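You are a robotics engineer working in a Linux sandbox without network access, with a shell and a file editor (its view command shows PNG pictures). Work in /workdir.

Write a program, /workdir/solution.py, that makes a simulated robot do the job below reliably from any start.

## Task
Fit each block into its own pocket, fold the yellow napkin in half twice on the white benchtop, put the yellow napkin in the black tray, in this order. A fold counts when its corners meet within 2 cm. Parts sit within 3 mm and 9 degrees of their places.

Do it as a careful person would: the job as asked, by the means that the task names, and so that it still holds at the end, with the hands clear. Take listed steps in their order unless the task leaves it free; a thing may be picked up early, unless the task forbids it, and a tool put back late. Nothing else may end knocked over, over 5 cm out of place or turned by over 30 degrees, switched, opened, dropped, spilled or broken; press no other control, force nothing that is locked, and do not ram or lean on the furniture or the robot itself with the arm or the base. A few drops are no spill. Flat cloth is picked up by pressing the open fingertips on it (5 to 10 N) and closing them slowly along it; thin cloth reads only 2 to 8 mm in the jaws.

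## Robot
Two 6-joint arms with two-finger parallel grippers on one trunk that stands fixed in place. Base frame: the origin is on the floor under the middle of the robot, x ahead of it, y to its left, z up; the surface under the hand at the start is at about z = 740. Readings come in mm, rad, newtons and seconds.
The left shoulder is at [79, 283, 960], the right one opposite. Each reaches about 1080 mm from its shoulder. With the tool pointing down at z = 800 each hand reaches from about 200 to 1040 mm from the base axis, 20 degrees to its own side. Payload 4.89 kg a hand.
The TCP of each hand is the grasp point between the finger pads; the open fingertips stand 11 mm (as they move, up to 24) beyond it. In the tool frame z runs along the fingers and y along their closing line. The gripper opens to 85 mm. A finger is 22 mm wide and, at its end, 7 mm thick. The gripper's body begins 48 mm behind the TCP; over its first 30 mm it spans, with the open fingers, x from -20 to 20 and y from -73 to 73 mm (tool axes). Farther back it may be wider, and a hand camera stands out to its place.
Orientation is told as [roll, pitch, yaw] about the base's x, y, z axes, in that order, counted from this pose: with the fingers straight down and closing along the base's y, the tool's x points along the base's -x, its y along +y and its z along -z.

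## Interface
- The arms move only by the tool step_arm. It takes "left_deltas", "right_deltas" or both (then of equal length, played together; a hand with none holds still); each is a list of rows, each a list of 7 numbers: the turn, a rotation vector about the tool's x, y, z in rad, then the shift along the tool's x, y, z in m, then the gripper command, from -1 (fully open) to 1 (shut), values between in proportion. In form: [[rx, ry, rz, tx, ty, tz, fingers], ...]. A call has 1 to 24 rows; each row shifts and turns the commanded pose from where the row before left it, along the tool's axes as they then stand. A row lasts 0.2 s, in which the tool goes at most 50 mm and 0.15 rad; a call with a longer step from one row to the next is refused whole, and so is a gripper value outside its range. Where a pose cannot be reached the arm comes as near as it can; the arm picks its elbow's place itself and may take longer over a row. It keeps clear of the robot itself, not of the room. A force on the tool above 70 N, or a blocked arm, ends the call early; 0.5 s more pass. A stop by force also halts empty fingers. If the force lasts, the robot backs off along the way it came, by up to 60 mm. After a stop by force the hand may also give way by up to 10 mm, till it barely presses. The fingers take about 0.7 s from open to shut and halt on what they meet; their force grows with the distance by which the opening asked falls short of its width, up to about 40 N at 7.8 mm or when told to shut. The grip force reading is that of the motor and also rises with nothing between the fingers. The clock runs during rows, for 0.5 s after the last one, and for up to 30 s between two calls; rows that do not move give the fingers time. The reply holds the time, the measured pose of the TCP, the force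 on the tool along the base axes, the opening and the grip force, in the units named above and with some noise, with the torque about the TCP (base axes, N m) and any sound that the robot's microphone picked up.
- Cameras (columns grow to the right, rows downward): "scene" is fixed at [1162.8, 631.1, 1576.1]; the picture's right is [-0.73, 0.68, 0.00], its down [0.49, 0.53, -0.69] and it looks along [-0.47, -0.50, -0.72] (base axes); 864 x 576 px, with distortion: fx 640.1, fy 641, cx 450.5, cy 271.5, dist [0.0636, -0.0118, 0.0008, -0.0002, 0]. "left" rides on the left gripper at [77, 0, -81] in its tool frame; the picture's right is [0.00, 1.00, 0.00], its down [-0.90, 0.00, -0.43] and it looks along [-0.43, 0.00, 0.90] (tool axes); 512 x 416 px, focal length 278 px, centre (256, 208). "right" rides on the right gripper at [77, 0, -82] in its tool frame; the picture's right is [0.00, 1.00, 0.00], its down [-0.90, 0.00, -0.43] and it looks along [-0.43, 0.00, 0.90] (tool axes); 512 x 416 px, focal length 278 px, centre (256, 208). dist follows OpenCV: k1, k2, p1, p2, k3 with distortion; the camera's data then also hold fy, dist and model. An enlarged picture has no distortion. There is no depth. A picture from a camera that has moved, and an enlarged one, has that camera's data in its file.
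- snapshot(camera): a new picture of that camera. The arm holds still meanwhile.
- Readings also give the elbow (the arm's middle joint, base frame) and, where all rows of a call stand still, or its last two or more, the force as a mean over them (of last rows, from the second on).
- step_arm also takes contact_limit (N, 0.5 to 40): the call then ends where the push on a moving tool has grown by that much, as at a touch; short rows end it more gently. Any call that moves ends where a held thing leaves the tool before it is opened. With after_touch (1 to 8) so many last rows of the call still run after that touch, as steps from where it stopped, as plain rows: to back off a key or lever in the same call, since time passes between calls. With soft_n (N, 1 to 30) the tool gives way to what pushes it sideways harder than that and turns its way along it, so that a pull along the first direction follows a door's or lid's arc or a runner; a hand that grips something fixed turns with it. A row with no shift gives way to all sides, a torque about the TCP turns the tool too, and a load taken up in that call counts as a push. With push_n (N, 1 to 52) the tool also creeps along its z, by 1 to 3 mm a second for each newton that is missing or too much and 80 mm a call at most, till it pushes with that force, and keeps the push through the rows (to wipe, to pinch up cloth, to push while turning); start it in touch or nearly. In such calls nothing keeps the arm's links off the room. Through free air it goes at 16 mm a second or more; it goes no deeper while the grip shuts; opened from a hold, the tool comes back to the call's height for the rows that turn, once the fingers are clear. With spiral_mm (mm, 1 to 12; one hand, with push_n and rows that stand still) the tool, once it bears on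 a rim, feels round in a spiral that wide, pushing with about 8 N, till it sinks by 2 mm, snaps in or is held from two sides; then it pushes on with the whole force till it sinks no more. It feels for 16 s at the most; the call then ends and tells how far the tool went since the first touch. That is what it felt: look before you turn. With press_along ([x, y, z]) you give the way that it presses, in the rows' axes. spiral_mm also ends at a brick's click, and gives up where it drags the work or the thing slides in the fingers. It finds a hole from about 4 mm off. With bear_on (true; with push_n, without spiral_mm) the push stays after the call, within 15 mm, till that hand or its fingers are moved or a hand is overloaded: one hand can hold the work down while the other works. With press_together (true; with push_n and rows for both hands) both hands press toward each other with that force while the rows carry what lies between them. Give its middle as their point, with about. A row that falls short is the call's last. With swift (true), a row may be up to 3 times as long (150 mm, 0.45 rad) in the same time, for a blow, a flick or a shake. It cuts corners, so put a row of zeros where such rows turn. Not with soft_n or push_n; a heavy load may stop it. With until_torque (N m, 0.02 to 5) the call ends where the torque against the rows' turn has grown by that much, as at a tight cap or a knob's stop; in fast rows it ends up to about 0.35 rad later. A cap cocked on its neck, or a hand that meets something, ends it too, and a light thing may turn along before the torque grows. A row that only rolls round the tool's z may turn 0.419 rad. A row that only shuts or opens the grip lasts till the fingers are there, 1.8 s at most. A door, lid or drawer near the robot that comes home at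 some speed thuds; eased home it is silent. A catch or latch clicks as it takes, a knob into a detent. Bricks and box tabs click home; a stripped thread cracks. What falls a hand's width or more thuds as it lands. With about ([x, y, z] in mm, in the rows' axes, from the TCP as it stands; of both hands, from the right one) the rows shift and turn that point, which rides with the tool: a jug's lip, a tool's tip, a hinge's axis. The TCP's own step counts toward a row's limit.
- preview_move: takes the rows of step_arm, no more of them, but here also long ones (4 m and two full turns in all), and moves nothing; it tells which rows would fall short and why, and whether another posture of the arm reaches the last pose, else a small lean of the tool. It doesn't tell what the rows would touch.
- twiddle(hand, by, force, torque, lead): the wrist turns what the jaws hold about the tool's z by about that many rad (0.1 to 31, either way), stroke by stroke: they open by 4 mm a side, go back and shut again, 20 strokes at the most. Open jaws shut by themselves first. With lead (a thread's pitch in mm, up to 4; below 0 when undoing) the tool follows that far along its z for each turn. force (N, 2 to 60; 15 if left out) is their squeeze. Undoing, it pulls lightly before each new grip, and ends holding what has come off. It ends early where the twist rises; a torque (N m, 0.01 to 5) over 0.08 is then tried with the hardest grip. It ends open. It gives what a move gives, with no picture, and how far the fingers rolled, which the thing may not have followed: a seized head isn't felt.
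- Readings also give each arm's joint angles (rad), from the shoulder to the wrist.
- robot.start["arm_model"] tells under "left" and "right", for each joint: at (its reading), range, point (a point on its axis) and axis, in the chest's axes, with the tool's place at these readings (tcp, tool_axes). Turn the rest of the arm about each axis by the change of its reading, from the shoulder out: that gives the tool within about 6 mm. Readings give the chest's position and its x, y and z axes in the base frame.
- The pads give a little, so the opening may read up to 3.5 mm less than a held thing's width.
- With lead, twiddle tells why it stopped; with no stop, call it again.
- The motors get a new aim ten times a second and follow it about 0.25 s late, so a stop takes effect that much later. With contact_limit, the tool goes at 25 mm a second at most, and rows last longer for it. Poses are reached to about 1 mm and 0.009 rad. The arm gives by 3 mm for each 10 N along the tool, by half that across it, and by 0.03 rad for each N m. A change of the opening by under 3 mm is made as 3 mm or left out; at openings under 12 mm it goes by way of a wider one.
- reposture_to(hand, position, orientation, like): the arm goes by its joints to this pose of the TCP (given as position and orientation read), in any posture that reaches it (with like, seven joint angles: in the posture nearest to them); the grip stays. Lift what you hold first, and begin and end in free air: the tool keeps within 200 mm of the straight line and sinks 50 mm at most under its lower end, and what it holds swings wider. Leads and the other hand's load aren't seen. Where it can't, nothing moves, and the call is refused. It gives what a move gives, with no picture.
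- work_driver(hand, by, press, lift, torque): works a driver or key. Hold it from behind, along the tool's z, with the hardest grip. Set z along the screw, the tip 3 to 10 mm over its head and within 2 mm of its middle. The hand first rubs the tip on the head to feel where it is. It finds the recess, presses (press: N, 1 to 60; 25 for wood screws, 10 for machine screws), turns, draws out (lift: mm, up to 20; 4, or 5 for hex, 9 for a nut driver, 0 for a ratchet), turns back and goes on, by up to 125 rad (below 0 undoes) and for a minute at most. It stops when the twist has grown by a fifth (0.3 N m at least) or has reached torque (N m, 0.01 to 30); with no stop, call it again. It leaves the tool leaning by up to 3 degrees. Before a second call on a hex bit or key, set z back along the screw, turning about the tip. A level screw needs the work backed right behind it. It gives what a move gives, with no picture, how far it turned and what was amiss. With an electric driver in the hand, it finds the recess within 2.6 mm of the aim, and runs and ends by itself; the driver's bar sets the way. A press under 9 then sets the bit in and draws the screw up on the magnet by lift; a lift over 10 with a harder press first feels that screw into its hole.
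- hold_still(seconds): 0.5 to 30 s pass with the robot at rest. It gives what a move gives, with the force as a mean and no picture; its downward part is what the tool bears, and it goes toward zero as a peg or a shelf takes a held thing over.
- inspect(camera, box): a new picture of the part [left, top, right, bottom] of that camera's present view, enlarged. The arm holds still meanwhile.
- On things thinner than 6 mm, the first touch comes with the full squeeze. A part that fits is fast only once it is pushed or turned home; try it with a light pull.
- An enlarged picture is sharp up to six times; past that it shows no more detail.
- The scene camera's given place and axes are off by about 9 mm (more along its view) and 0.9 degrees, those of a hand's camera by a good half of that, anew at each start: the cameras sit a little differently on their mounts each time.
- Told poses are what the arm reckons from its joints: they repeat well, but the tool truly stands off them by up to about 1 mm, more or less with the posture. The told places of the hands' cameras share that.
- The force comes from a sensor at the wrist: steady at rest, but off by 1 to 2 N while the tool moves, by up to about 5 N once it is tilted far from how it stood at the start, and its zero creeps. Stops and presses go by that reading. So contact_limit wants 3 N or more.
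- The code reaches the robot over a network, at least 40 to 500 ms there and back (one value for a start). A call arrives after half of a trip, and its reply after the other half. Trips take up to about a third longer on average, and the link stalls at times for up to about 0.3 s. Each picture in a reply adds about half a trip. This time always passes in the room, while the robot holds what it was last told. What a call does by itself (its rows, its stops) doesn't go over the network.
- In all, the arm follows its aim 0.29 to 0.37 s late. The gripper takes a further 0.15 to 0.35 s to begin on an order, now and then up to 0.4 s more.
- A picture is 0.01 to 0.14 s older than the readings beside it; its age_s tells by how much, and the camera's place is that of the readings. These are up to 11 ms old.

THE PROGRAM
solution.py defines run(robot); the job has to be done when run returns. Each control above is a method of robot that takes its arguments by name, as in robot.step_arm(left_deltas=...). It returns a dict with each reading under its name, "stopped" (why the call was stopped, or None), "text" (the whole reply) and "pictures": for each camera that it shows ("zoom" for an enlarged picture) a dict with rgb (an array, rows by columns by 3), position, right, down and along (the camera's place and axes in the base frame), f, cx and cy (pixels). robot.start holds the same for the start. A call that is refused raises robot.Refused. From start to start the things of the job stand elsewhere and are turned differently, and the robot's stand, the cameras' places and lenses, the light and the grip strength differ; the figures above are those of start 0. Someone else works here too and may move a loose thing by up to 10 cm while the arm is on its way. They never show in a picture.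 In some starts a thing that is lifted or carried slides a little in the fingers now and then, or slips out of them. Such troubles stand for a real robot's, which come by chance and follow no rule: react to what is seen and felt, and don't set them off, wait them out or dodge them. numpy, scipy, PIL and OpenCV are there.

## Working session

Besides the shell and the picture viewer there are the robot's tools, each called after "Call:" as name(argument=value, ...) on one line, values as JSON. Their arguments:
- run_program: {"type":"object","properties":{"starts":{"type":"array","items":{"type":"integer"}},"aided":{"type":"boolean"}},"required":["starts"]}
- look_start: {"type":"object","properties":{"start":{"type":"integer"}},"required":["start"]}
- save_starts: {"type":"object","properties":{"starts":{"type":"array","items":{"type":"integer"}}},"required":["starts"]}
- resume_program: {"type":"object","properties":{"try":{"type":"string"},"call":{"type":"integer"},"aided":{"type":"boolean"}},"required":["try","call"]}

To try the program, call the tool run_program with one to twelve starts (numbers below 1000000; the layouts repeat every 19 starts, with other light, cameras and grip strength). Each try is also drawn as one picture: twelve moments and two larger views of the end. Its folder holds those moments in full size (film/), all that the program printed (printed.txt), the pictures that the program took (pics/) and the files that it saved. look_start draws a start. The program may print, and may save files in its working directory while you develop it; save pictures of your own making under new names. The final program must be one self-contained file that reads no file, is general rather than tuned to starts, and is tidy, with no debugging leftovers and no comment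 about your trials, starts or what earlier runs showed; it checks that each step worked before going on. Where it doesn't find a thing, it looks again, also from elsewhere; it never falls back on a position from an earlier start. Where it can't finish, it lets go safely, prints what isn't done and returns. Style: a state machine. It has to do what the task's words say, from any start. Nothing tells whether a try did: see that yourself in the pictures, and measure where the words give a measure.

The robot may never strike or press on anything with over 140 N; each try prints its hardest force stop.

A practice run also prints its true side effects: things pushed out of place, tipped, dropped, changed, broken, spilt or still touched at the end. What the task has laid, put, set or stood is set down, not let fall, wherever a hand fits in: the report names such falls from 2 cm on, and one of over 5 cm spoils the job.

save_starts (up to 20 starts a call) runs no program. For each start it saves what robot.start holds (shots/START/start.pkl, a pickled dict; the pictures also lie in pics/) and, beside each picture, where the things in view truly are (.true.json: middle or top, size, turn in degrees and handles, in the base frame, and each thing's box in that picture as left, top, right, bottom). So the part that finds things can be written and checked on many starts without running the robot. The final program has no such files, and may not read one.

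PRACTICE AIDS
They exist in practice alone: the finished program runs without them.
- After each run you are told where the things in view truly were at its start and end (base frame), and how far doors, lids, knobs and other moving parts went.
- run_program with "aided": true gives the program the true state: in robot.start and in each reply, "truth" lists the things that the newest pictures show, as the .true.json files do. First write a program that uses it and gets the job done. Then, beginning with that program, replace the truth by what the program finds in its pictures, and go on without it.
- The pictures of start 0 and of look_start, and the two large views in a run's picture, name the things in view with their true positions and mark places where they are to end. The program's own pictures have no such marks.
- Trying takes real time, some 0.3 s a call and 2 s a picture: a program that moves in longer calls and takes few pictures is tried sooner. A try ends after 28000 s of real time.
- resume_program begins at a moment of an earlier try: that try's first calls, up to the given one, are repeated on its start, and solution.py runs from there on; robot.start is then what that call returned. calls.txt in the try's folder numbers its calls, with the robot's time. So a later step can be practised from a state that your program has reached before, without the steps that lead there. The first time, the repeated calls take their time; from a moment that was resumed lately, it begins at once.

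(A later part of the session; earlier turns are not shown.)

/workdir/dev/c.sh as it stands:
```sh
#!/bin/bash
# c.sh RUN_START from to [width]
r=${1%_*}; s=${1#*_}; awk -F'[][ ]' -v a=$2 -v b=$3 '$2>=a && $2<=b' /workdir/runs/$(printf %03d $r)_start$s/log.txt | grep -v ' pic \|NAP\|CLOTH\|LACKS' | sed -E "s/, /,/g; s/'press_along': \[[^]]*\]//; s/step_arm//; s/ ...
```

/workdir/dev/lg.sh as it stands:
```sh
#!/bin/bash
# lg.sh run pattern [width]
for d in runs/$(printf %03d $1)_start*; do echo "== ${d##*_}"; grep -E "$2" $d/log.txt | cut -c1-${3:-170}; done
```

```bash
cd /workdir; cat src/p5*.py; cat dev/L.sh; cat dev/hooks.py
```

```text
# ---------------------------------------------------------------- seeing the tray and the bench

TRAY_HALF = 120.0
TRAY_HEIGHT = 30.0
TRAY_FLOOR = 4.0
TRAY_OUTLINE = quad(TRAY_HALF, TRAY_HALF, TRAY_HALF)
TRAY_POINTS = np.vstack([at_height(np.linspace(a, b, 48), z) for z in (8, 19, TRAY_HEIGHT)
                         for a, b in zip(TRAY_OUTLINE, np.roll(TRAY_OUTLINE, -1, 0))])
TRAY = namedtuple("Solid", "corners")(np.vstack([at_height(TRAY_OUTLINE, TRAY_HEIGHT), at_height(grown(TRAY_OUTLINE, -4), 0)]))


def spot_tray(picture, colours):
    """The frame at the middle of the tray's underside, from a dark square in a lighter surround; None if
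    there is none in view."""
    dark = colours.bright < 0.42 * np.percentile(colours.bright, 95)
    layer = WORKSPACE.draw(picture, np.where(dark, 1, -1), BENCH_Z + 0.7 * TRAY_HEIGHT)
    offsets = Plan((-216, -216), (217, 217), WORKSPACE.cell).places
    best = (1.4, None)
    for yaw in np.radians(np.arange(-45, 45, 3)):
        out = np.abs(offsets @ turn(yaw)[:2, :2]).max(-1) - TRAY_HALF
        inner, outer = (out <= 0) & (out > -60), (out > 0) & (out < 28)
        score = cv2.filter2D(layer, -1, inner / inner.sum() - outer / outer.sum(), borderType=cv2.BORDER_CONSTANT)
        if score.max() > best[0]:
            best = (score.max(), Frame(at_height(WORKSPACE.places.reshape(-1, 2)[score.argmax()], BENCH_Z), turn(yaw)))
    return best[1]


def track_tray(picture, colours, last, hidden=None):
    """The tray's exact frame, from where it last stood or else from a search of the picture."""
    for guess in (last, spot_tray(picture, colours)):
        if guess is not None:
            fit = fit_block(picture, TRAY, guess, on_level(8, 0.05), (12, 8, 5, 3), hidden)
            if fit.support > 0.5 and fit.error < 1.5:
                return fit.frame
    return None


def bench_front(picture, colours):
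    """The x at which the white benchtop begins; None if its front edge is not in view."""
    bright = WORKSPACE.draw(picture, colours.bright / np.percentile(colours.bright, 95))
    pale = (WORKSPACE.draw(picture, colours.bench()) > 0.5) & (bright > 0.45)
    first = pale.argmax(0)
    before = bright[np.maximum(first - 5, 0), np.arange(len(first))]
    rows = first[(first > 5) & (before > 0) & (before < 0.3)]
    votes = np.convolve(np.bincount(rows, minlength=8), np.ones(7), "same")
    if votes.max() < 75:
        return None
    return float(WORKSPACE.low[0] + WORKSPACE.cell * (np.median(rows[np.abs(rows - votes.argmax()) <= 4]) - 0.5))


# ---------------------------------------------------------------- seeing the napkin

NAPKIN_SIDE = 340.0
NAPKIN_HUE = 46.0
PLAID_PITCH = 34.0
PLAID_STRIPE = 10.0
OUTLINE_STEP = 2.5
FLAT_SIDE = 335.0

Hem = namedtuple("Hem", "points span cornered")
Slack = namedtuple("Slack", "amount ends")


def yellowness(colours):
    """Saturation in the napkin's hue; shading leaves it alone."""
    off = np.abs((colours.hue - NAPKIN_HUE + 180) % 360 - 180)
    lit = np.clip(colours.bright / np.percentile(colours.bright, 95) * (1 + 2 * colours.saturation) * 8 - 2.4, 0, 1)
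    return np.float32(colours.saturation * lit * np.clip((17 + 0.9 / (colours.saturation + 0.01) - off) / 5, 0, 1))


def signed_area(polygon):
    return float((left_of(polygon) * np.roll(polygon, -1, 0)).sum() / 2)


def resampled(loop, step):
    loop = np.vstack([loop, loop[:1]])
    run = np.r_[0, np.cumsum(length(np.diff(loop, axis=0)))]
    return np.column_stack([np.interp(np.arange(0, run[-1], step), run, c) for c in loop.T])


def stretches(flags):
    """The index ranges in which a closed chain of flags is set."""
    shift = int(np.argmin(flags))
    labels, count = ndimage.label(np.roll(flags, -shift))
    return [np.flatnonzero(labels == k + 1) + shift for k in range(count)]


def see_cloth(picture, colours, plan, excluded):
    """The napkin in a picture, or None."""
    yellow = plan.draw(picture, yellowness(colours) * ~excluded, BENCH_Z + 2)
    near = cv2.dilate(yellow, disc(4 / plan.cell))
    mask = morph(yellow > np.maximum(0.05, 0.3 * near), cv2.MORPH_CLOSE, 10 / plan.cell)
    for part in blobs(morph(mask, cv2.MORPH_OPEN, 2 / plan.cell), 6000 / plan.cell ** 2):
        if np.percentile(yellow[part], 85) > 0.3:
            return Cloth(plan, yellow, ndimage.binary_fill_holes(part), plan.draw(picture, np.ones(excluded.shape), BENCH_Z + 2) > 0.5)
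    return None


class Cloth:
    """The napkin as a picture shows it from above: its outline (anticlockwise), area and free hems."""

    def __init__(self, plan, yellow, mask, seen):
        self.plan, self.yellow, self.mask = plan, yellow, mask
        contour = max(cv2.findContours(np.uint8(mask), cv2.RETR_EXTERNAL, cv2.CHAIN_APPROX_NONE)[0], key=len)
        loop = ndimage.gaussian_filter1d(plan.place(contour[:, 0]), 1.5, axis=0, mode="wrap")
        self.outline = resampled(loop if signed_area(loop) > 0 else loop[::-1], OUTLINE_STEP)
        self.area = signed_area(self.outline)
        self.middle = (self.outline.min(0) + self.outline.max(0)) / 2
        self.whole = bool(plan.read(plan.room(seen), self.outline).min() > 4 + plan.cell)
        self.depth = plan.room(mask)
        self.hems = self.find_hems()

    def bends(self, reach):
        """The angle by which the outline turns at each point, over so many points either way."""
        before = self.outline - np.roll(self.outline, reach, 0)
        after = np.roll(self.outline, -reach, 0) - self.outline
        return np.arctan2((left_of(before) * after).sum(1), (before * after).sum(1))

    def hem_scores(self):
        """How well the plaid inside each point of the outline matches that of a hem, for the hems that
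        end in a yellow band and for those that end in a pale one."""
        reach = int(0.5 * PLAID_PITCH / OUTLINE_STEP)
        chain = np.stack([np.roll(self.outline, -k, 0) for k in range(-reach, reach + 1)], 1)
        tangent = unit(chain[:, -1] - chain[:, 0])
        depths = np.arange(4.0, 46.0, 1.5)
        along = np.linspace(-0.5, 0.5, 12, endpoint=False) * PLAID_PITCH
        grid = (chain.mean(1)[:, None, None] + depths[:, None, None] * left_of(tangent)[:, None, None]
                + along[:, None] * tangent[:, None, None])
        profile = self.plan.read(self.yellow, grid).mean(2)
        inside = self.plan.read(self.mask, grid).mean((1, 2)) > 0.93
        swing = profile.std(1) / np.maximum(profile.mean(1), 0.05)
        profile = unit(profile - profile.mean(1, keepdims=True))
        scores = []
        for stripe_at in (PLAID_PITCH - PLAID_STRIPE / 2, PLAID_STRIPE / 2):
            each = []
            for shift in (-2.5, 0, 2.5):
                off = np.abs((depths - stripe_at - shift + PLAID_PITCH / 2) % PLAID_PITCH - PLAID_PITCH / 2)
                template = np.clip((off - PLAID_STRIPE / 2) / 5, -0.5, 0.5)
                each.append(profile @ unit(template - template.mean()))
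            scores.append(np.max(each, 0) * inside * np.clip(swing / 0.22, 0, 1))
        return scores

    def find_hems(self):
        hems = []
        count = len(self.outline)
        for score in self.hem_scores():
            good = (ndimage.median_filter(score, 5, mode="wrap") > 0.75) & (np.abs(self.bends(7)) < 0.6)
            for run in stretches(good):
                if len(run) * OUTLINE_STEP >= 25:
                    (first, starts), (last, ends) = self.hem_end(run[::-1]), self.hem_end(run)
                    points = self.outline[np.arange(first, last + 1) % count]
                    hems.append(Hem(points, OUTLINE_STEP * (len(points) - 1), (starts, ends)))
        return sorted(hems, key=lambda hem: -hem.span)

    def hem_end(self, run):
        """Follows a hem on for as long as it keeps straight; tells where it ends, and whether in a corner."""
        count, way = len(self.outline), int(np.sign(run[-1] - run[0]))
        last = self.outline[run[-min(len(run), 16):] % count]
        tangent = unit(last[-1] - last[0])
        inward = way * left_of(tangent)
        end = run[-1]
        while abs(end - run[-1]) < 14 and abs((self.outline[(end + way) % count] - last.mean(0)) @ inward) < 3.5:
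            end += way
        onward = unit(self.outline[(end + 14 * way) % count] - self.outline[(end + 2 * way) % count])
        return end, bool(onward @ inward > 0.93)

    def rectangle(self):
        """The corners (anticlockwise) of the four-sided figure that runs along most of the outline."""
        corners = cv2.boxPoints(cv2.minAreaRect(np.float32(self.outline))).astype(float)
        corners = corners if signed_area(corners) > 0 else corners[::-1]
        for tolerance in (25, 10, 5):
            lines = []
            for a, b in zip(corners, np.roll(corners, -1, 0)):
                along, off = (self.outline - a) @ unit(b - a), (self.outline - a) @ left_of(unit(b - a))
                near = (np.abs(off) < tolerance) & (along > 10) & (along < length(b - a) - 10)
                if near.sum() < 10:
                    return corners
                vx, vy, x, y = cv2.fitLine(np.float32(self.outline[near]), cv2.DIST_HUBER, 0, 0.01, 0.01).ravel()
                lines.append(np.cross((x, y, 1), (x + vx, y + vy, 1)))
            meets = np.cross(np.roll(lines, 1, 0), lines)
            corners = meets[:, :2] / meets[:, 2:]
        return corners

    def misfit(self, corners):
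        """How far the outline strays from a figure at the worst, and how far it keeps from its corners."""
        return max(np.abs(outside_by(corners, self.outline)).max(), length(self.outline[:, None] - corners).min(0).max() / 1.4)

    def rim(self, point, way):
        """Where a ray from a point on the cloth leaves it."""
        ray = point + np.arange(0, 1.5 * NAPKIN_SIDE, 0.5)[:, None] * way
        return ray[(self.plan.read(self.mask, ray) > 0.5).argmin()]

    def thread(self, point, way):
        """Places on a line from rim to rim, and the length of cloth up to each, counted from the middle of a pale stripe."""
        start = self.rim(point, -way)
        run = np.arange(0, max(length(self.rim(point, way) - start), 2.0))
        places = start + run[:, None] * way
        band = np.linspace(-0.5, 0.5, 12, endpoint=False)[:, None] * PLAID_PITCH * left_of(way)
        profile = self.plan.read(self.yellow, places[:, None] + band).mean(1)
        wave = (ndimage.uniform_filter1d(profile, int(PLAID_PITCH)) - profile) * np.exp(-2j * np.pi * run / PLAID_PITCH)
        phase = np.unwrap(np.angle(ndimage.gaussian_filter1d(wave, 16, mode="constant")))
        trusted = np.clip(run, min(45, run[-1] / 2), max(run[-1] - 45, run[-1] / 2))
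        return places, run + PLAID_PITCH * np.interp(trusted, run, phase) / (2 * np.pi)


class Weave:
    """Parallel lines across the napkin's top layer, with the length of cloth from the hem at their
    start to each of their places, as the plaid tells it. Of two opposite hems one is pale. `lacks` is
    the cloth that is missing at each line's start and end; below zero, a lower layer sticks out."""

    def __init__(self, cloth, points, way, pale_first, least):
        self.places, counts = zip(*(cloth.thread(point, way) for point in points))
        readings = []
        for pale in (True, False) if pale_first is None else (pale_first,):
            lengths = [count + (0.5 if pale else -0.5) * PLAID_STRIPE for count in counts]
            lengths = [own - PLAID_PITCH * np.floor((own[0] - least) / PLAID_PITCH) for own in lengths]
            lacks = np.array([(own[0], NAPKIN_SIDE - own[-1]) for own in lengths])
            readings.append((np.abs(lacks[:, 0] - 1).sum(), pale, lengths, lacks))
        _, self.pale_first, self.lengths, self.lacks = min(readings, key=lambda reading: reading[0])

    def place(self, line, cloth_length):
        return self.places[line][np.abs(self.lengths[line] - cloth_length).argmin()]


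class Sheet:
    """The napkin as a four-sided figure; side k runs anticlockwise from corner k."""

    def __init__(self, cloth):
        self.cloth = cloth
        self.corners = cloth.rectangle()
        self.sides = np.roll(self.corners, -1, 0) - self.corners
        self.misfit = cloth.misfit(self.corners)

    def way(self, side):
        return unit(self.sides[side % 4] - self.sides[(side + 2) % 4])

    def outward(self, side):
        return -left_of(self.way(side))

    def side_facing(self, direction):
        return max(range(4), key=lambda side: self.outward(side) @ direction)

    def measures(self, along, across, tolerance, side=0):
        """Whether the figure is a rectangle of this size."""
        sides = np.roll(self.sides, -side, 0)
        square = np.abs((unit(sides) * np.roll(unit(sides), 1, 0)).sum(1)).max() < 0.12
        return square and (np.abs(length(sides).reshape(2, 2) - (along, across)) < tolerance).all()

    def weave(self, side, lines, pale_first=None, least=-8):
        """Lines that run along a side, from near it to near the opposite one."""
        first, last = (self.corners[k % 4] + self.sides[k % 4] / 2 for k in (side, side + 2))
        inset = 24 * unit(last - first)
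        return Weave(self.cloth, np.linspace(first + inset, last - inset, lines), self.way(side), pale_first, least)

    def open_from(self, side):
        """The weave along a side if the napkin lies smooth from the hem at that side's start to beyond
        its middle, and no more than a pleat's worth is missing at the far end; else None."""
        if not self.measures(NAPKIN_SIDE - 40, NAPKIN_SIDE - 6, (50, 22), side):
            return None
        along, across = self.weave(side, 5), self.weave(side - 1, 7).lacks[:5]
        smooth = np.abs(along.lacks[:, 0]).max() < 12 and np.abs(np.median(along.lacks[:, 0])) < 6
        return along if smooth and np.abs(across).max() < 12 and along.lacks[:, 1].max() < 95 else None

    def slacks(self):
        """By how much each edge, and then each diagonal, is shorter than on a flat, square napkin, with places at its ends."""
        edges, diagonals = [], []
        for corner, side in zip(self.corners, self.sides):
            way = unit(side)
            a, b = (self.cloth.rim(corner + side / 2 + 20 * left_of(way), end * way) for end in (-1, 1))
            edges.append(Slack(FLAT_SIDE - length(b - a), (a + 14 * way, b - 14 * way)))
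        lines = self.corners[2:] - self.corners[:2]
        for corner, line, other in zip(self.corners, lines, lines[::-1]):
            inset = 35 * unit(line)
            diagonals.append(Slack((length(other) - length(line)) / np.sqrt(2), (corner + inset, corner + line - inset)))
        return edges, diagonals

    def fold_ends(self, weave, cloth_length, inset):
        """Places just inside the two ends of the line across a weave that has so much cloth before it."""
        ends = [weave.place(line, cloth_length) for line in (0, -1)]
        out = unit(ends[0] - ends[1])
        return [self.cloth.rim(end, way) - inset * way for end, way in zip(ends, (out, -out))]
#!/bin/bash
/workdir/dev/lg.sh $1 'STATE (sp|sh|fo|sto|ma)|SLACK|TUG|TRAY|NAP [lc]|LEDGES|GAPS|PINCHED|TAUT|PRINT|CRASH|GATH' 190 | sed -E 's/^\[([0-9]+) [^]]*\]/\1/; s/, /,/g; s/look_at_napkin //'
# ---- dev hooks
import builtins as _b, traceback as _tbk, pickle as _pk, time as _time, os as _os
_LOG=open('log.txt','w'); _T0=_time.time(); _N=[0]; _TRUTH={}; _NOW=[0.0]
def log(*a):
    _b.print('[%d %.0fs/%.0f]'%(_N[0],_NOW[0],_time.time()-_T0),*[np.round(x,2).tolist() if isinstance(x,(np.ndarray,float,np.floating)) else x for x in a],file=_LOG,flush=True)
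def _note(r):
    for t in r.get('truth',[]) or []: _TRUTH[t['name']]=t
_call=Rig.call
def _logged(self,control,**kw):
    _N[0]+=1
    r=_call(self,control,**kw); _note(r); _NOW[0]=r.get('t') or _NOW[0]
    if control not in('snapshot','inspect'):
        arms=[a for a in self.arms if a.name+'_deltas' in kw]
        extra=[l for l in r['text'].split('\n') if not l.startswith(('t:','left_','right_','chest','left joints','right joints'))]
        log(' ',control,max([len(v) for k,v in kw.items() if k.endswith('deltas')]+[0]),{k:v for k,v in kw.items() if not k.endswith('deltas')} or '',
            *['%s p%s a%s f%s t%.2f w%.1f'%(a.name[0],a.pose.p.tolist(),tool_angles(a.pose).round(3).tolist(),a.force.round(1).tolist(),a.torque[0],a.opening) for a in arms],*[e[:200] for e in extra])
    else:
        name=list(r['pictures'])[0]; d=dict(r['pictures'][name]); 
        d['rgb']=cv2.imencode('.png',d['rgb'])[1]
        _os.makedirs('k',exist_ok=True)
        _pk.dump(dict(data=d,camera=kw['camera'],truth=r.get('truth'),reply={k:v for k,v in self.reply.items() if k not in('pictures','text','truth')},
                      fix={a.name:(a.fix.p,a.fix.R) for a in self.arms},mount={a.name:(a.mount.p,a.mount.R) for a in self.arms},tag=_TAG[0],tint=_SC[0].tints.get(kw['camera']) if _SC[0] else None),open('k/%03d.pkl'%_N[0],'wb'))
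        log('  pic',kw['camera'],_TAG[0])
    return r
_TAG=['']
Rig.call=_logged
_init=Rig.__init__
def _init2(self,robot):
    _init(self,robot); _note(robot.start); log('begin',_time.strftime('%H:%M:%S'))
Rig.__init__=_init2
def print(*a): log('PRINT',*a)
def _tb(sh):
    t=_TRUTH.get(sh.name+' block')
    if not t: return None
    R=turn(np.radians(t['yaw'])); c=(sh.section.max(0)+sh.section.min(0))/2
    return Frame(np.array(t['centre'])-R@at_height(c,0),R)
_SC=[None]
def _wrapstate(name):
    f=getattr(Job,name)
    def g(self):
        _SC[0]=self.scene; _TAG[0]=name; h=self.block_hand
        log('STATE',name,h.shape.name if h.shape and 'block' in name else '')
        r=f(self)
        if name=='choose_block' and r is State.TAKE_BLOCK: log('GRIP',h.shape.name,'pocket' if h.for_pocket else 'STAGE','w',h.grip.width,'cost',h.grip.cost,np.degrees(tool_angles(h.grip.hold)).round())
        if name=='find_blocks': log('FOUND',len(self.scene.seated),{s.name[:4]:(round(float(length(f.p-_tb(s).p)),1) if _tb(s) else '?') for s,f in self.scene.loose.items()})
        return r
    setattr(Job,name,g)
for _s in State:
    if hasattr(Job,_s.name.lower()): _wrapstate(_s.name.lower())
_ch=BlockHand.check_hold
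def _ch2(self,p,c):
    e=self.held(); old=self.hold; _ch(self,p,c); t=_tb(self.shape)
    log('HOLD',self.shape.name,'CHANGED' if self.hold is not old else 'kept','now-exp',self.held().p-e.p,np.degrees(rotvec_of(self.held().R@e.R.T)).round(),'true-exp',(t.p-e.p) if t else '',_TRUTH.get(self.shape.name+' block',{}).get('tilt'))
BlockHand.check_hold=_ch2
_tr=Scene.track
def _tr2(self,shape,least):
    f=self.loose[shape]; r=_tr(self,shape,least); t=_tb(shape)
    log('TRACK',shape.name,least,'LOST' if r is None else 'ok','true-last',(t.p-f.p) if t else '', 'true-seen',(t.p-r.p) if t and r else ''); return r
Scene.track=_tr2
def nap(): return _TRUTH['yellow napkin']
def own(): return np.array(nap()['own_corners'])
def lognap(tag):
    n=nap(); O=own(); log('NAP',tag,np.int32(O).tolist(),'open',n['lies_open'],'top',n['top_z'])
def gaps(tag):
    O=own(); D=length(O[:,None]-O); log('GAPS',tag,np.int32(D[np.triu_indices(4,1)]).tolist(),'MAX %.0f'%D.max())
_sn=Job.see_napkin
def _sn2(self):
    s=_sn(self); c=s.cloth; aided='yellow napkin' in _TRUTH
    if aided: lognap(_TAG[0])
    log('CLOTH area',c.area/340**2,'sides',np.int32(length(s.sides)),'misfit %.0f'%s.misfit,'hems',[(int(h.span),sum(h.cornered)) for h in c.hems[:4]])
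    try:
        if c.area>0.7*340**2: log('LACKS',[np.int32(np.round(s.weave(k,5).lacks[:,0])).tolist() for k in range(4)],[bool(s.open_from(k)) for k in range(4)])
        if _TAG[0]=='check_half':
            k=s.side_facing((-1,0)); log('LEDGES',self.pale_on_top,np.int32(np.round(s.weave(k+1,5,self.pale_on_top,-24).lacks.T*[[-1],[1]])).tolist(),'along',np.int32(np.round(s.weave(k,4,least=-14).lacks.T)).tolist())
        if _TAG[0]=='check_tray': log('TRAY',np.int32(self.scene.tray.local(at_height(s.corners,740))[:,:2]).tolist(),np.int32(np.array(nap()['corners'])-[*_TRUTH['kit tray']['top'][:2],740]).tolist() if aided else '')
    except Exception as e: log('ERR',repr(e))
    if _TAG[0].startswith('check'):
        if aided: gaps(_TAG[0])
        O=own()[:,:2] if aided else s.corners
        if _TAG[0]=='check_half': O=s.corners
        t=_TAG[0]; _TAG[0]='s_'+t; self.rig.overview(prism(np.vstack([s.corners+25,s.corners-25]),740,770)); _TAG[0]=t
    return s
Job.see_napkin=_sn2
def glance(H,tag):
    t=_TAG[0]; _TAG[0]=tag; P=np.array([tip_of(a)[:2] for a in H.holds]); z=max(tip_of(a)[2] for a in H.holds)
    H.rig.overview(prism(np.vstack([P+90,P-90]),740,z+20)); _TAG[0]=t
    if 'yellow napkin' in _TRUTH: lognap(tag)
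_pi=NapkinHands.pinch
def _pi2(self,g,*f):
    log('PINCH line %.2f cost %.2f'%(g.line-ACROSS,g.cost),*[(a.name[0],g.places[a].round().tolist(),np.round(h,2).tolist(),'corner at %.0f'%length(own()[:,:2]-g.places[a]).min() if 'yellow napkin' in _TRUTH else '') for a,h in g.holds.items()])
    try: _pi(self,g,*f)
    finally: log('PINCHED',[a.opening for a in g.holds])
    if g.opening>=FOLD_OPENING:
        t=_TAG[0]; _TAG[0]='p_'+t
        for a in g.holds:
            p=tip_of(a); y=a.pose.R[:,1]; self.rig.view(a,np.array([p+70*y,p-70*y,p+UP*30,p-UP*20]))
        _TAG[0]=t
NapkinHands.pinch=_pi2
_ga=NapkinHands.gather
def _ga2(self,arm,*a):
    try: _ga(self,arm,*a)
    finally: log('GATHERED',arm.opening)
    t=_TAG[0]; _TAG[0]='p_'+t; p=tip_of(arm); y=arm.pose.R[:,1]; self.rig.view(arm,np.array([p+50*y,p-50*y,p+UP*30,p-UP*20])); _TAG[0]=t
NapkinHands.gather=_ga2
_ha=NapkinHands.hang
def _ha2(self,here,start):
    _ha(self,here,start)
    if _TAG[0]!='spread': glance(self,'h_'+_TAG[0])
NapkinHands.hang=_ha2
_dt=NapkinHands.draw_taut
def _dt2(self,s):
    r=_dt(self,s); log('TAUT',r); return r
NapkinHands.draw_taut=_dt2

_tu=NapkinHands.tug
def _tu2(self,g,puller,by):
    log('TUG by %.0f'%by,puller.name[0],*[(a.name[0],g.places[a].round().tolist(),np.round(h,2).tolist()) for a,h in g.holds.items()]); _tu(self,g,puller,by)
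NapkinHands.tug=_tu2
_sm=Job.smooth
def _sm2(self):
    log('SLACK',[[int(s.amount) for s in g] for g in self.sheet.slacks()]); return _sm(self)
Job.smooth=_sm2
```

Call:
resume_program(try="009_start15", call=267, aided=true)

```text
start 15: the program ran to its end; ended at 781 s after 127 calls; force stops 0; side effects: none; picture: runs/048_start15/film.png
truly, at the start (base frame, mm): block board middle [955.0, 77.0, 750.0], turned 40.0 degrees; square block middle [925.0, 253.0, 761.0], turned 166.0 degrees; round block middle [708.0, 32.0, 761.0], turned -103.0 degrees; hexagonal block middle [652.0, -49.0, 761.0], turned -45.0 degrees; triangular block middle [817.0, 362.0, 761.0], turned 133.0 degrees; oblong block middle [677.0, 112.0, 761.0], turned -30.0 degrees; half-round block middle [810.0, 13.0, 761.0], turned -86.0 degrees; pentagonal block middle [741.0, 303.0, 761.0], turned 18.0 degrees; oval block middle [792.0, 108.0, 761.0], turned -159.0 degrees; trapezoid block middle [647.0, 395.0, 761.0], turned -75.0 degrees; yellow napkin middle [818.0, -199.0, 760.0], its own corners [[808.0, -108.0, 741.0], [742.0, -179.0, 741.0], [819.0, -292.0, 741.0], [905.0, -139.0, 741.0]], 27% lying open; white benchtop top [925.0, -150.0, 740.0], turned -90.0 degrees; kit tray top [770.0, -485.0, 744.0], turned -90.0 degrees; black tray middle [770.0, -485.0, 755.0], turned -90.0 degrees
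truly, at the end (base frame, mm): block board middle [955.0, 77.0, 750.0], turned 40.0 degrees; square block middle [877.0, 84.0, 768.0], turned 129.0 degrees; round block middle [919.0, 119.0, 768.0], turned -95.0 degrees; hexagonal block middle [962.0, 155.0, 768.0], turned -21.0 degrees; triangular block middle [910.0, 37.0, 768.0], turned 160.0 degrees; oblong block middle [955.0, 77.0, 768.0], turned 39.0 degrees; half-round block middle [997.0, 114.0, 768.0], turned 40.0 degrees; pentagonal block middle [948.0, 0.0, 768.0], turned -33.0 degrees; oval block middle [990.0, 34.0, 768.0], turned -141.0 degrees; trapezoid block middle [1034.0, 69.0, 768.0], turned 40.0 degrees; yellow napkin middle [813.0, -100.0, 755.0], its own corners [[905.0, -48.0, 742.0], [625.0, -44.0, 741.0], [855.0, -81.0, 744.0], [953.0, -151.0, 741.0]], 35% lying open; white benchtop top [925.0, -150.0, 740.0], turned -90.0 degrees; kit tray top [771.0, -520.0, 744.0], turned -90.0 degrees
```

```bash
cd /workdir; dev/L.sh 48; python3 dev/pv.py 5 300 48_15
```

```text
== start15
5 NAP [[915,-20,744],[596,-30,759],[598,-357,756],[917,-350,741]] open 0.97 top 759.0
5 STATE make_room 
14 NAP [[915,-20,744],[596,-30,759],[598,-357,756],[917,-350,741]] open 0.97 top 759.0
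14 STATE spread 
23 PINCHED [1.9,1.5]
26 TAUT 309.55
38 NAP [[882,-43,741],[608,-57,749],[624,-389,755],[897,-372,741]] open 0.83 top 765.0
38 SLACK [[1,58,-3,60],[0,0]]
38 TUG by 67 r ('l',[622.0,-78.0],[0.0,-0.0]) ('r',[868.0,-64.0],[3.94,0.2])
50 NAP [[940,-39,744],[611,-50,746],[629,-381,755],[925,-372,741]] open 0.95 top 757.0
50 SLACK [[3,34,-1,3],[15,-15]]
50 TUG by 40 r ('l',[639.0,-361.0],[0.0,-0.52]) ('r',[912.0,-351.0],[6.28,0.0])
51 PRINT SMOOTH: the left hand ended 28 mm short (out of reach)
52 PRINT LOOK_AT_NAPKIN: the left hand ended 945 mm short (out of reach)
58 NAP [[940,-39,744],[611,-50,746],[629,-381,755],[925,-372,741]] open 0.95 top 757.0
58 SLACK [[3,33,-1,3],[15,-15]]
58 TUG by 40 r ('l',[639.0,-361.0],[0.0,-0.52]) ('r',[912.0,-351.0],[6.28,0.0])
59 PRINT SMOOTH: the left hand ended 29 mm short (out of reach)
60 PRINT LOOK_AT_NAPKIN: the left hand ended 932 mm short (out of reach)
66 NAP [[940,-39,744],[611,-50,746],[629,-381,755],[925,-372,741]] open 0.95 top 757.0
66 SLACK [[3,33,0,3],[14,-14]]
66 TUG by 40 r ('l',[639.0,-360.0],[0.0,-0.52]) ('r',[913.0,-351.0],[6.28,0.0])
67 PRINT SMOOTH: the left hand ended 29 mm short (out of reach)
68 PRINT LOOK_AT_NAPKIN: the left hand ended 923 mm short (out of reach)
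74 NAP [[940,-39,744],[611,-50,746],[629,-381,755],[925,-372,741]] open 0.95 top 757.0
74 SLACK [[3,33,-1,2],[14,-14]]
74 TUG by 39 r ('l',[639.0,-361.0],[0.0,-0.52]) ('r',[913.0,-351.0],[6.28,0.0])
75 PRINT SMOOTH: the left hand ended 29 mm short (out of reach)
76 PRINT LOOK_AT_NAPKIN: the left hand ended 935 mm short (out of reach)
82 NAP [[940,-39,744],[611,-50,746],[629,-381,755],[925,-372,741]] open 0.95 top 757.0
82 SLACK [[3,32,0,3],[14,-14]]
82 TUG by 39 r ('l',[639.0,-361.0],[0.0,-0.52]) ('r',[913.0,-351.0],[6.28,0.0])
83 PRINT SMOOTH: the left hand ended 27 mm short (out of reach)
84 PRINT LOOK_AT_NAPKIN: the left hand ended 944 mm short (out of reach)
90 NAP [[940,-39,744],[611,-50,746],[629,-381,755],[925,-372,741]] open 0.95 top 757.0
90 SLACK [[2,32,-1,3],[14,-14]]
90 TUG by 39 r ('l',[639.0,-361.0],[0.0,-0.52]) ('r',[913.0,-351.0],[6.28,0.0])
91 PRINT SMOOTH: the left hand ended 29 mm short (out of reach)
92 PRINT LOOK_AT_NAPKIN: the left hand ended 935 mm short (out of reach)
98 NAP [[940,-39,744],[611,-50,746],[629,-381,755],[925,-372,741]] open 0.95 top 757.0
98 SLACK [[3,33,0,3],[15,-15]]
98 STATE spread 
108 PINCHED [1.9,2.2]
112 TAUT 349.36
123 NAP [[905,-48,742],[625,-44,741],[855,-81,744],[953,-151,741]] open 0.35 top 784.0
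123 PRINT Gave up at SPREAD: the napkin is not in the tray,folded twice.
```

View /workdir/v/a.png

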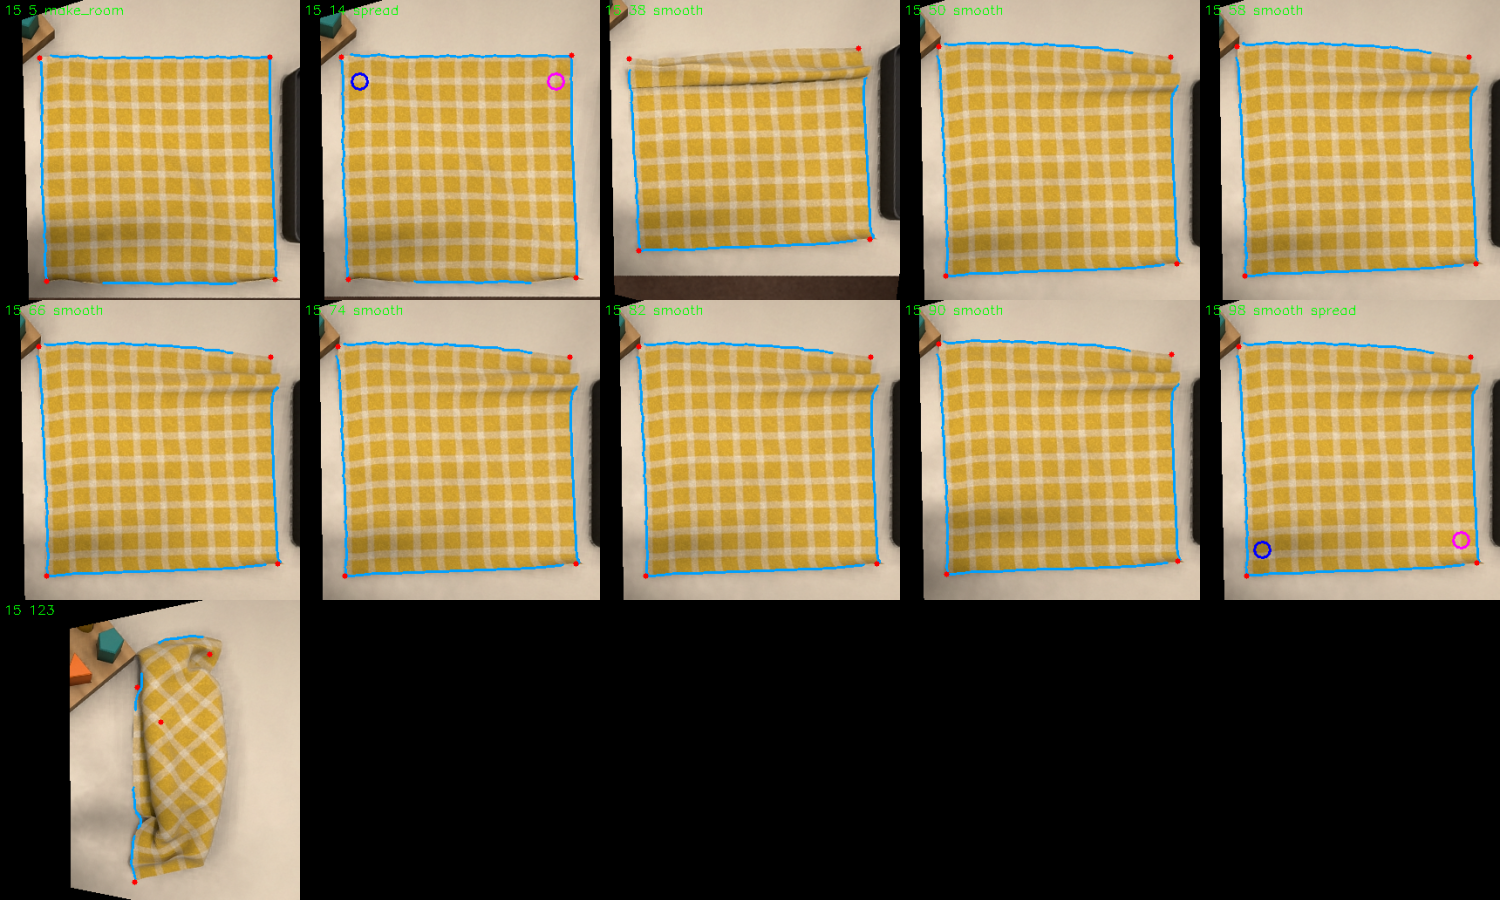

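```bash
cd /workdir; dev/c.sh 48_15 38 58 | cut -c1-330; echo; dev/c.sh 48_15 104 120 | cut -c1-300
```

```text
38 SLACK [[1,58,-3,60],[0,0]]
38 STATE smooth 
38 TUG by 67 r ('l',[622.0,-78.0],[0.0,-0.0]) ('r',[868.0,-64.0],[3.94,0.2])
39 19  l p[621.1,-76.8,834.3] a[0.052,-0.0,-0.002] f[-0.4,0.2,0.1] t0.00 w0.0 r p[865.0,-69.9,833.6] a[-2.285,0.195,0.0] f[-0.1,-0.5,0.6] t0.03 w0.0
40 4  l p[621.8,-78.6,799.2] a[0.05,-0.0,-0.001] f[-0.0,0.2,-0.1] t0.04 w0.0 r p[865.3,-68.4,800.9] a[-2.293,0.203,0.003] f[0.4,-0.5,0.5] t0.05 w0.0
41 9 {lim4} l p[621.7,-77.8,765.3] a[0.057,0.002,0.005] f[-0.2,0.9,1.6] t0.14 w0.0 r p[865.0,-67.6,767.3] a[-2.284,0.203,0.004] f[0.1,-0.3,1.7] t0.02 w0.0 stopped in row 9 (right hand): touch
42 3 {push14,'bear_on': True,} l p[621.7,-77.9,765.0] a[0.058,-0.0,0.002] f[-1.7,1.0,11.2] t0.13 w0.0
43 17 {push9,} r p[930.1,-63.8,766.9] a[-2.285,0.192,-0.004] f[-6.2,-0.5,9.0] t0.11 w0.0
44 6  l p[622.7,-77.4,881.8] a[0.057,0.002,0.005] f[-0.1,0.2,-0.2] t0.03 w0.0 r p[930.3,-64.0,887.1] a[-2.285,0.195,0.0] f[0.3,-0.1,0.0] t0.05 w0.0
44 STATE look_at_napkin 
45 20  r p[381.2,-540.9,1047.9] a[0.002,-0.002,0.002] f[-1.0,-0.9,0.0] t0.03 w0.0
46 15  l p[671.3,-161.6,1128.0] a[-1.585,-0.141,0.211] f[-1.4,0.8,0.1] t-0.21 w84.7
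48 5  l p[688.6,-108.1,1156.2] a[-1.586,-0.128,0.216] f[-1.0,1.3,0.2] t-0.14 w84.7
50 SLACK [[3,34,-1,3],[15,-15]]
50 STATE smooth 
50 TUG by 40 r ('l',[639.0,-361.0],[0.0,-0.52]) ('r',[912.0,-351.0],[6.28,0.0])
51 15  l p[626.8,-361.3,864.4] a[0.037,-0.515,-0.002] f[-1.5,2.1,0.1] t0.28 w0.0 r p[907.0,-353.9,866.4] a[0.035,0.005,-0.002] f[-0.1,-0.2,-0.5] t-0.04 w0.0 right hand out of reach,approached as far as the arm can: row 14 (row 14:
51 PRINT SMOOTH: the left hand ended 28 mm short (out of reach)
51 STATE look_at_napkin 
52 23  l p[627.3,-353.4,865.7] a[0.037,-0.515,-0.004] f[-1.3,1.4,-0.4] t0.16 w85.1 left hand out of reach,approached as far as the arm can: row 2 (row 2: the arm would meet the other arm; short by 29.0 mm and 0.0 rad)
52 STATE look_at_napkin 
53 16  r p[379.4,-540.2,1049.6] a[0.002,-0.002,0.004] f[-0.9,-0.6,0.0] t-0.06 w0.0
54 15  l p[695.3,-159.2,1127.9] a[-1.58,-0.136,0.213] f[-1.3,1.3,0.4] t-0.19 w85.1
56 5  l p[687.4,-108.7,1156.8] a[-1.588,-0.124,0.217] f[-1.3,1.4,-0.0] t-0.19 w85.1
58 SLACK [[3,33,-1,3],[15,-15]]
58 STATE smooth 
58 TUG by 40 r ('l',[639.0,-361.0],[0.0,-0.52]) ('r',[912.0,-351.0],[6.28,0.0])

104 3 {push7.0,} l p[648.5,-73.0,763.9] a[-1.52,-0.002,0.0] f[-1.5,1.0,7.0] t0.05 w38.5 r p[662.7,-357.8,764.1] a[1.618,0.003,-0.002] f[-1.1,-0.5,7.0] t-0.09 w38.1
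105 3 {push7.0,} l p[649.1,-73.3,764.0] a[-1.52,0.002,-0.005] f[-0.8,1.2,7.3] t-0.06 w38.9 r p[663.1,-357.8,764.2] a[1.618,-0.0,0.003] f[-0.6,-0.8,6.5] t0.09 w38.1
106 3 {push7.0,} l p[649.1,-73.3,764.0] a[-1.52,0.002,-0.005] f[-0.8,1.2,7.2] t-0.07 w38.5 r p[663.0,-357.8,764.1] a[1.618,-0.0,0.0] f[-0.8,-0.6,7.6] t0.08 w38.5
107 3 {push7.0,} l p[648.6,-73.2,764.1] a[-1.52,0.002,-0.005] f[-0.5,0.8,6.6] t-0.08 w38.5 r p[662.7,-357.9,764.2] a[1.62,-0.0,-0.002] f[0.1,0.0,6.5] t0.04 w38.1
108 6 {push7.0,} l p[648.4,-73.1,765.4] a[-1.522,-0.002,-0.003] f[-0.8,-0.3,7.2] t0.06 w1.9 r p[663.0,-357.9,765.6] a[1.62,0.004,-0.007] f[-1.0,0.2,7.3] t-0.03 w2.2
108 PINCHED [1.9,2.2]
109 12  l p[649.6,-78.2,974.9] a[-1.515,0.005,-0.008] f[-0.4,0.0,-0.9] t-0.08 w1.9 r p[663.0,-354.0,975.6] a[1.62,-0.002,0.004] f[-0.1,-0.5,-1.0] t0.03 w2.2
110 18  l p[971.9,-73.4,1103.4] a[-1.719,-0.293,0.918] f[-2.3,3.0,1.2] t0.05 w1.9 r p[981.0,-354.4,1110.8] a[1.571,0.026,-0.4] f[0.3,-0.3,-0.2] t-0.00 w1.9
111 8 {lim3.5} l p[972.6,-64.2,1102.6] a[-1.702,-0.278,0.881] f[-2.7,3.1,0.7] t-0.04 w1.9 r p[980.4,-364.9,1111.0] a[1.567,0.03,-0.398] f[0.2,-0.9,-0.4] t0.02 w1.1 stopped in row 5 (right hand): touch
112 6 {lim3.5} l p[972.9,-37.5,1105.3] a[-1.679,-0.243,0.812] f[-2.0,3.1,1.0] t-0.04 w1.9 r p[981.0,-391.5,1110.8] a[1.56,0.049,-0.398] f[0.7,-0.2,-0.1] t-0.08 w0.0
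112 TAUT 349.36
113 24  l p[674.8,-64.3,848.0] a[-1.569,-0.026,0.057] f[0.0,0.6,0.0] t-0.07 w1.9 r p[677.0,-371.7,847.6] a[1.569,0.005,-0.004] f[0.2,-0.3,0.1] t-0.03 w0.0
114 3  l p[630.8,-65.2,810.7] a[-1.567,-0.002,0.002] f[-0.4,0.1,-0.4] t-0.11 w1.9 r p[631.6,-371.4,810.2] a[1.569,0.005,-0.002] f[0.3,-0.6,0.0] t-0.04 w0.0
115 7  l p[659.0,-64.1,769.6] a[-1.567,-0.002,0.002] f[-0.3,0.2,-0.4] t-0.08 w1.9 r p[658.7,-372.2,768.9] a[1.569,-0.003,0.004] f[0.1,-0.7,0.1] t-0.00 w0.0
116 2  l p[658.9,-64.0,769.6] a[-1.574,0.005,0.0] f[-0.2,0.4,-0.0] t-0.06 w24.1 r p[658.7,-372.2,768.9] a[1.569,-0.003,0.004] f[0.1,-0.4,-0.0] t-0.03 w24.1
117 6  l p[658.9,-64.0,897.1] a[-1.574,0.004,0.0] f[-0.3,0.4,-1.1] t-0.06 w24.1 r p[658.6,-372.1,896.8] a[1.569,-0.003,0.002] f[0.0,-0.5,-0.2] t-0.00 w24.1
117 STATE look_at_napkin 
118 15  r p[380.5,-539.9,1050.4] a[0.006,0.003,-0.004] f[-0.5,-0.4,-0.7] t-0.02 w24.1
119 9  l p[684.2,-161.2,1127.8] a[-1.587,-0.145,0.203] f[-1.5,1.0,0.8] t-0.21 w85.1
```

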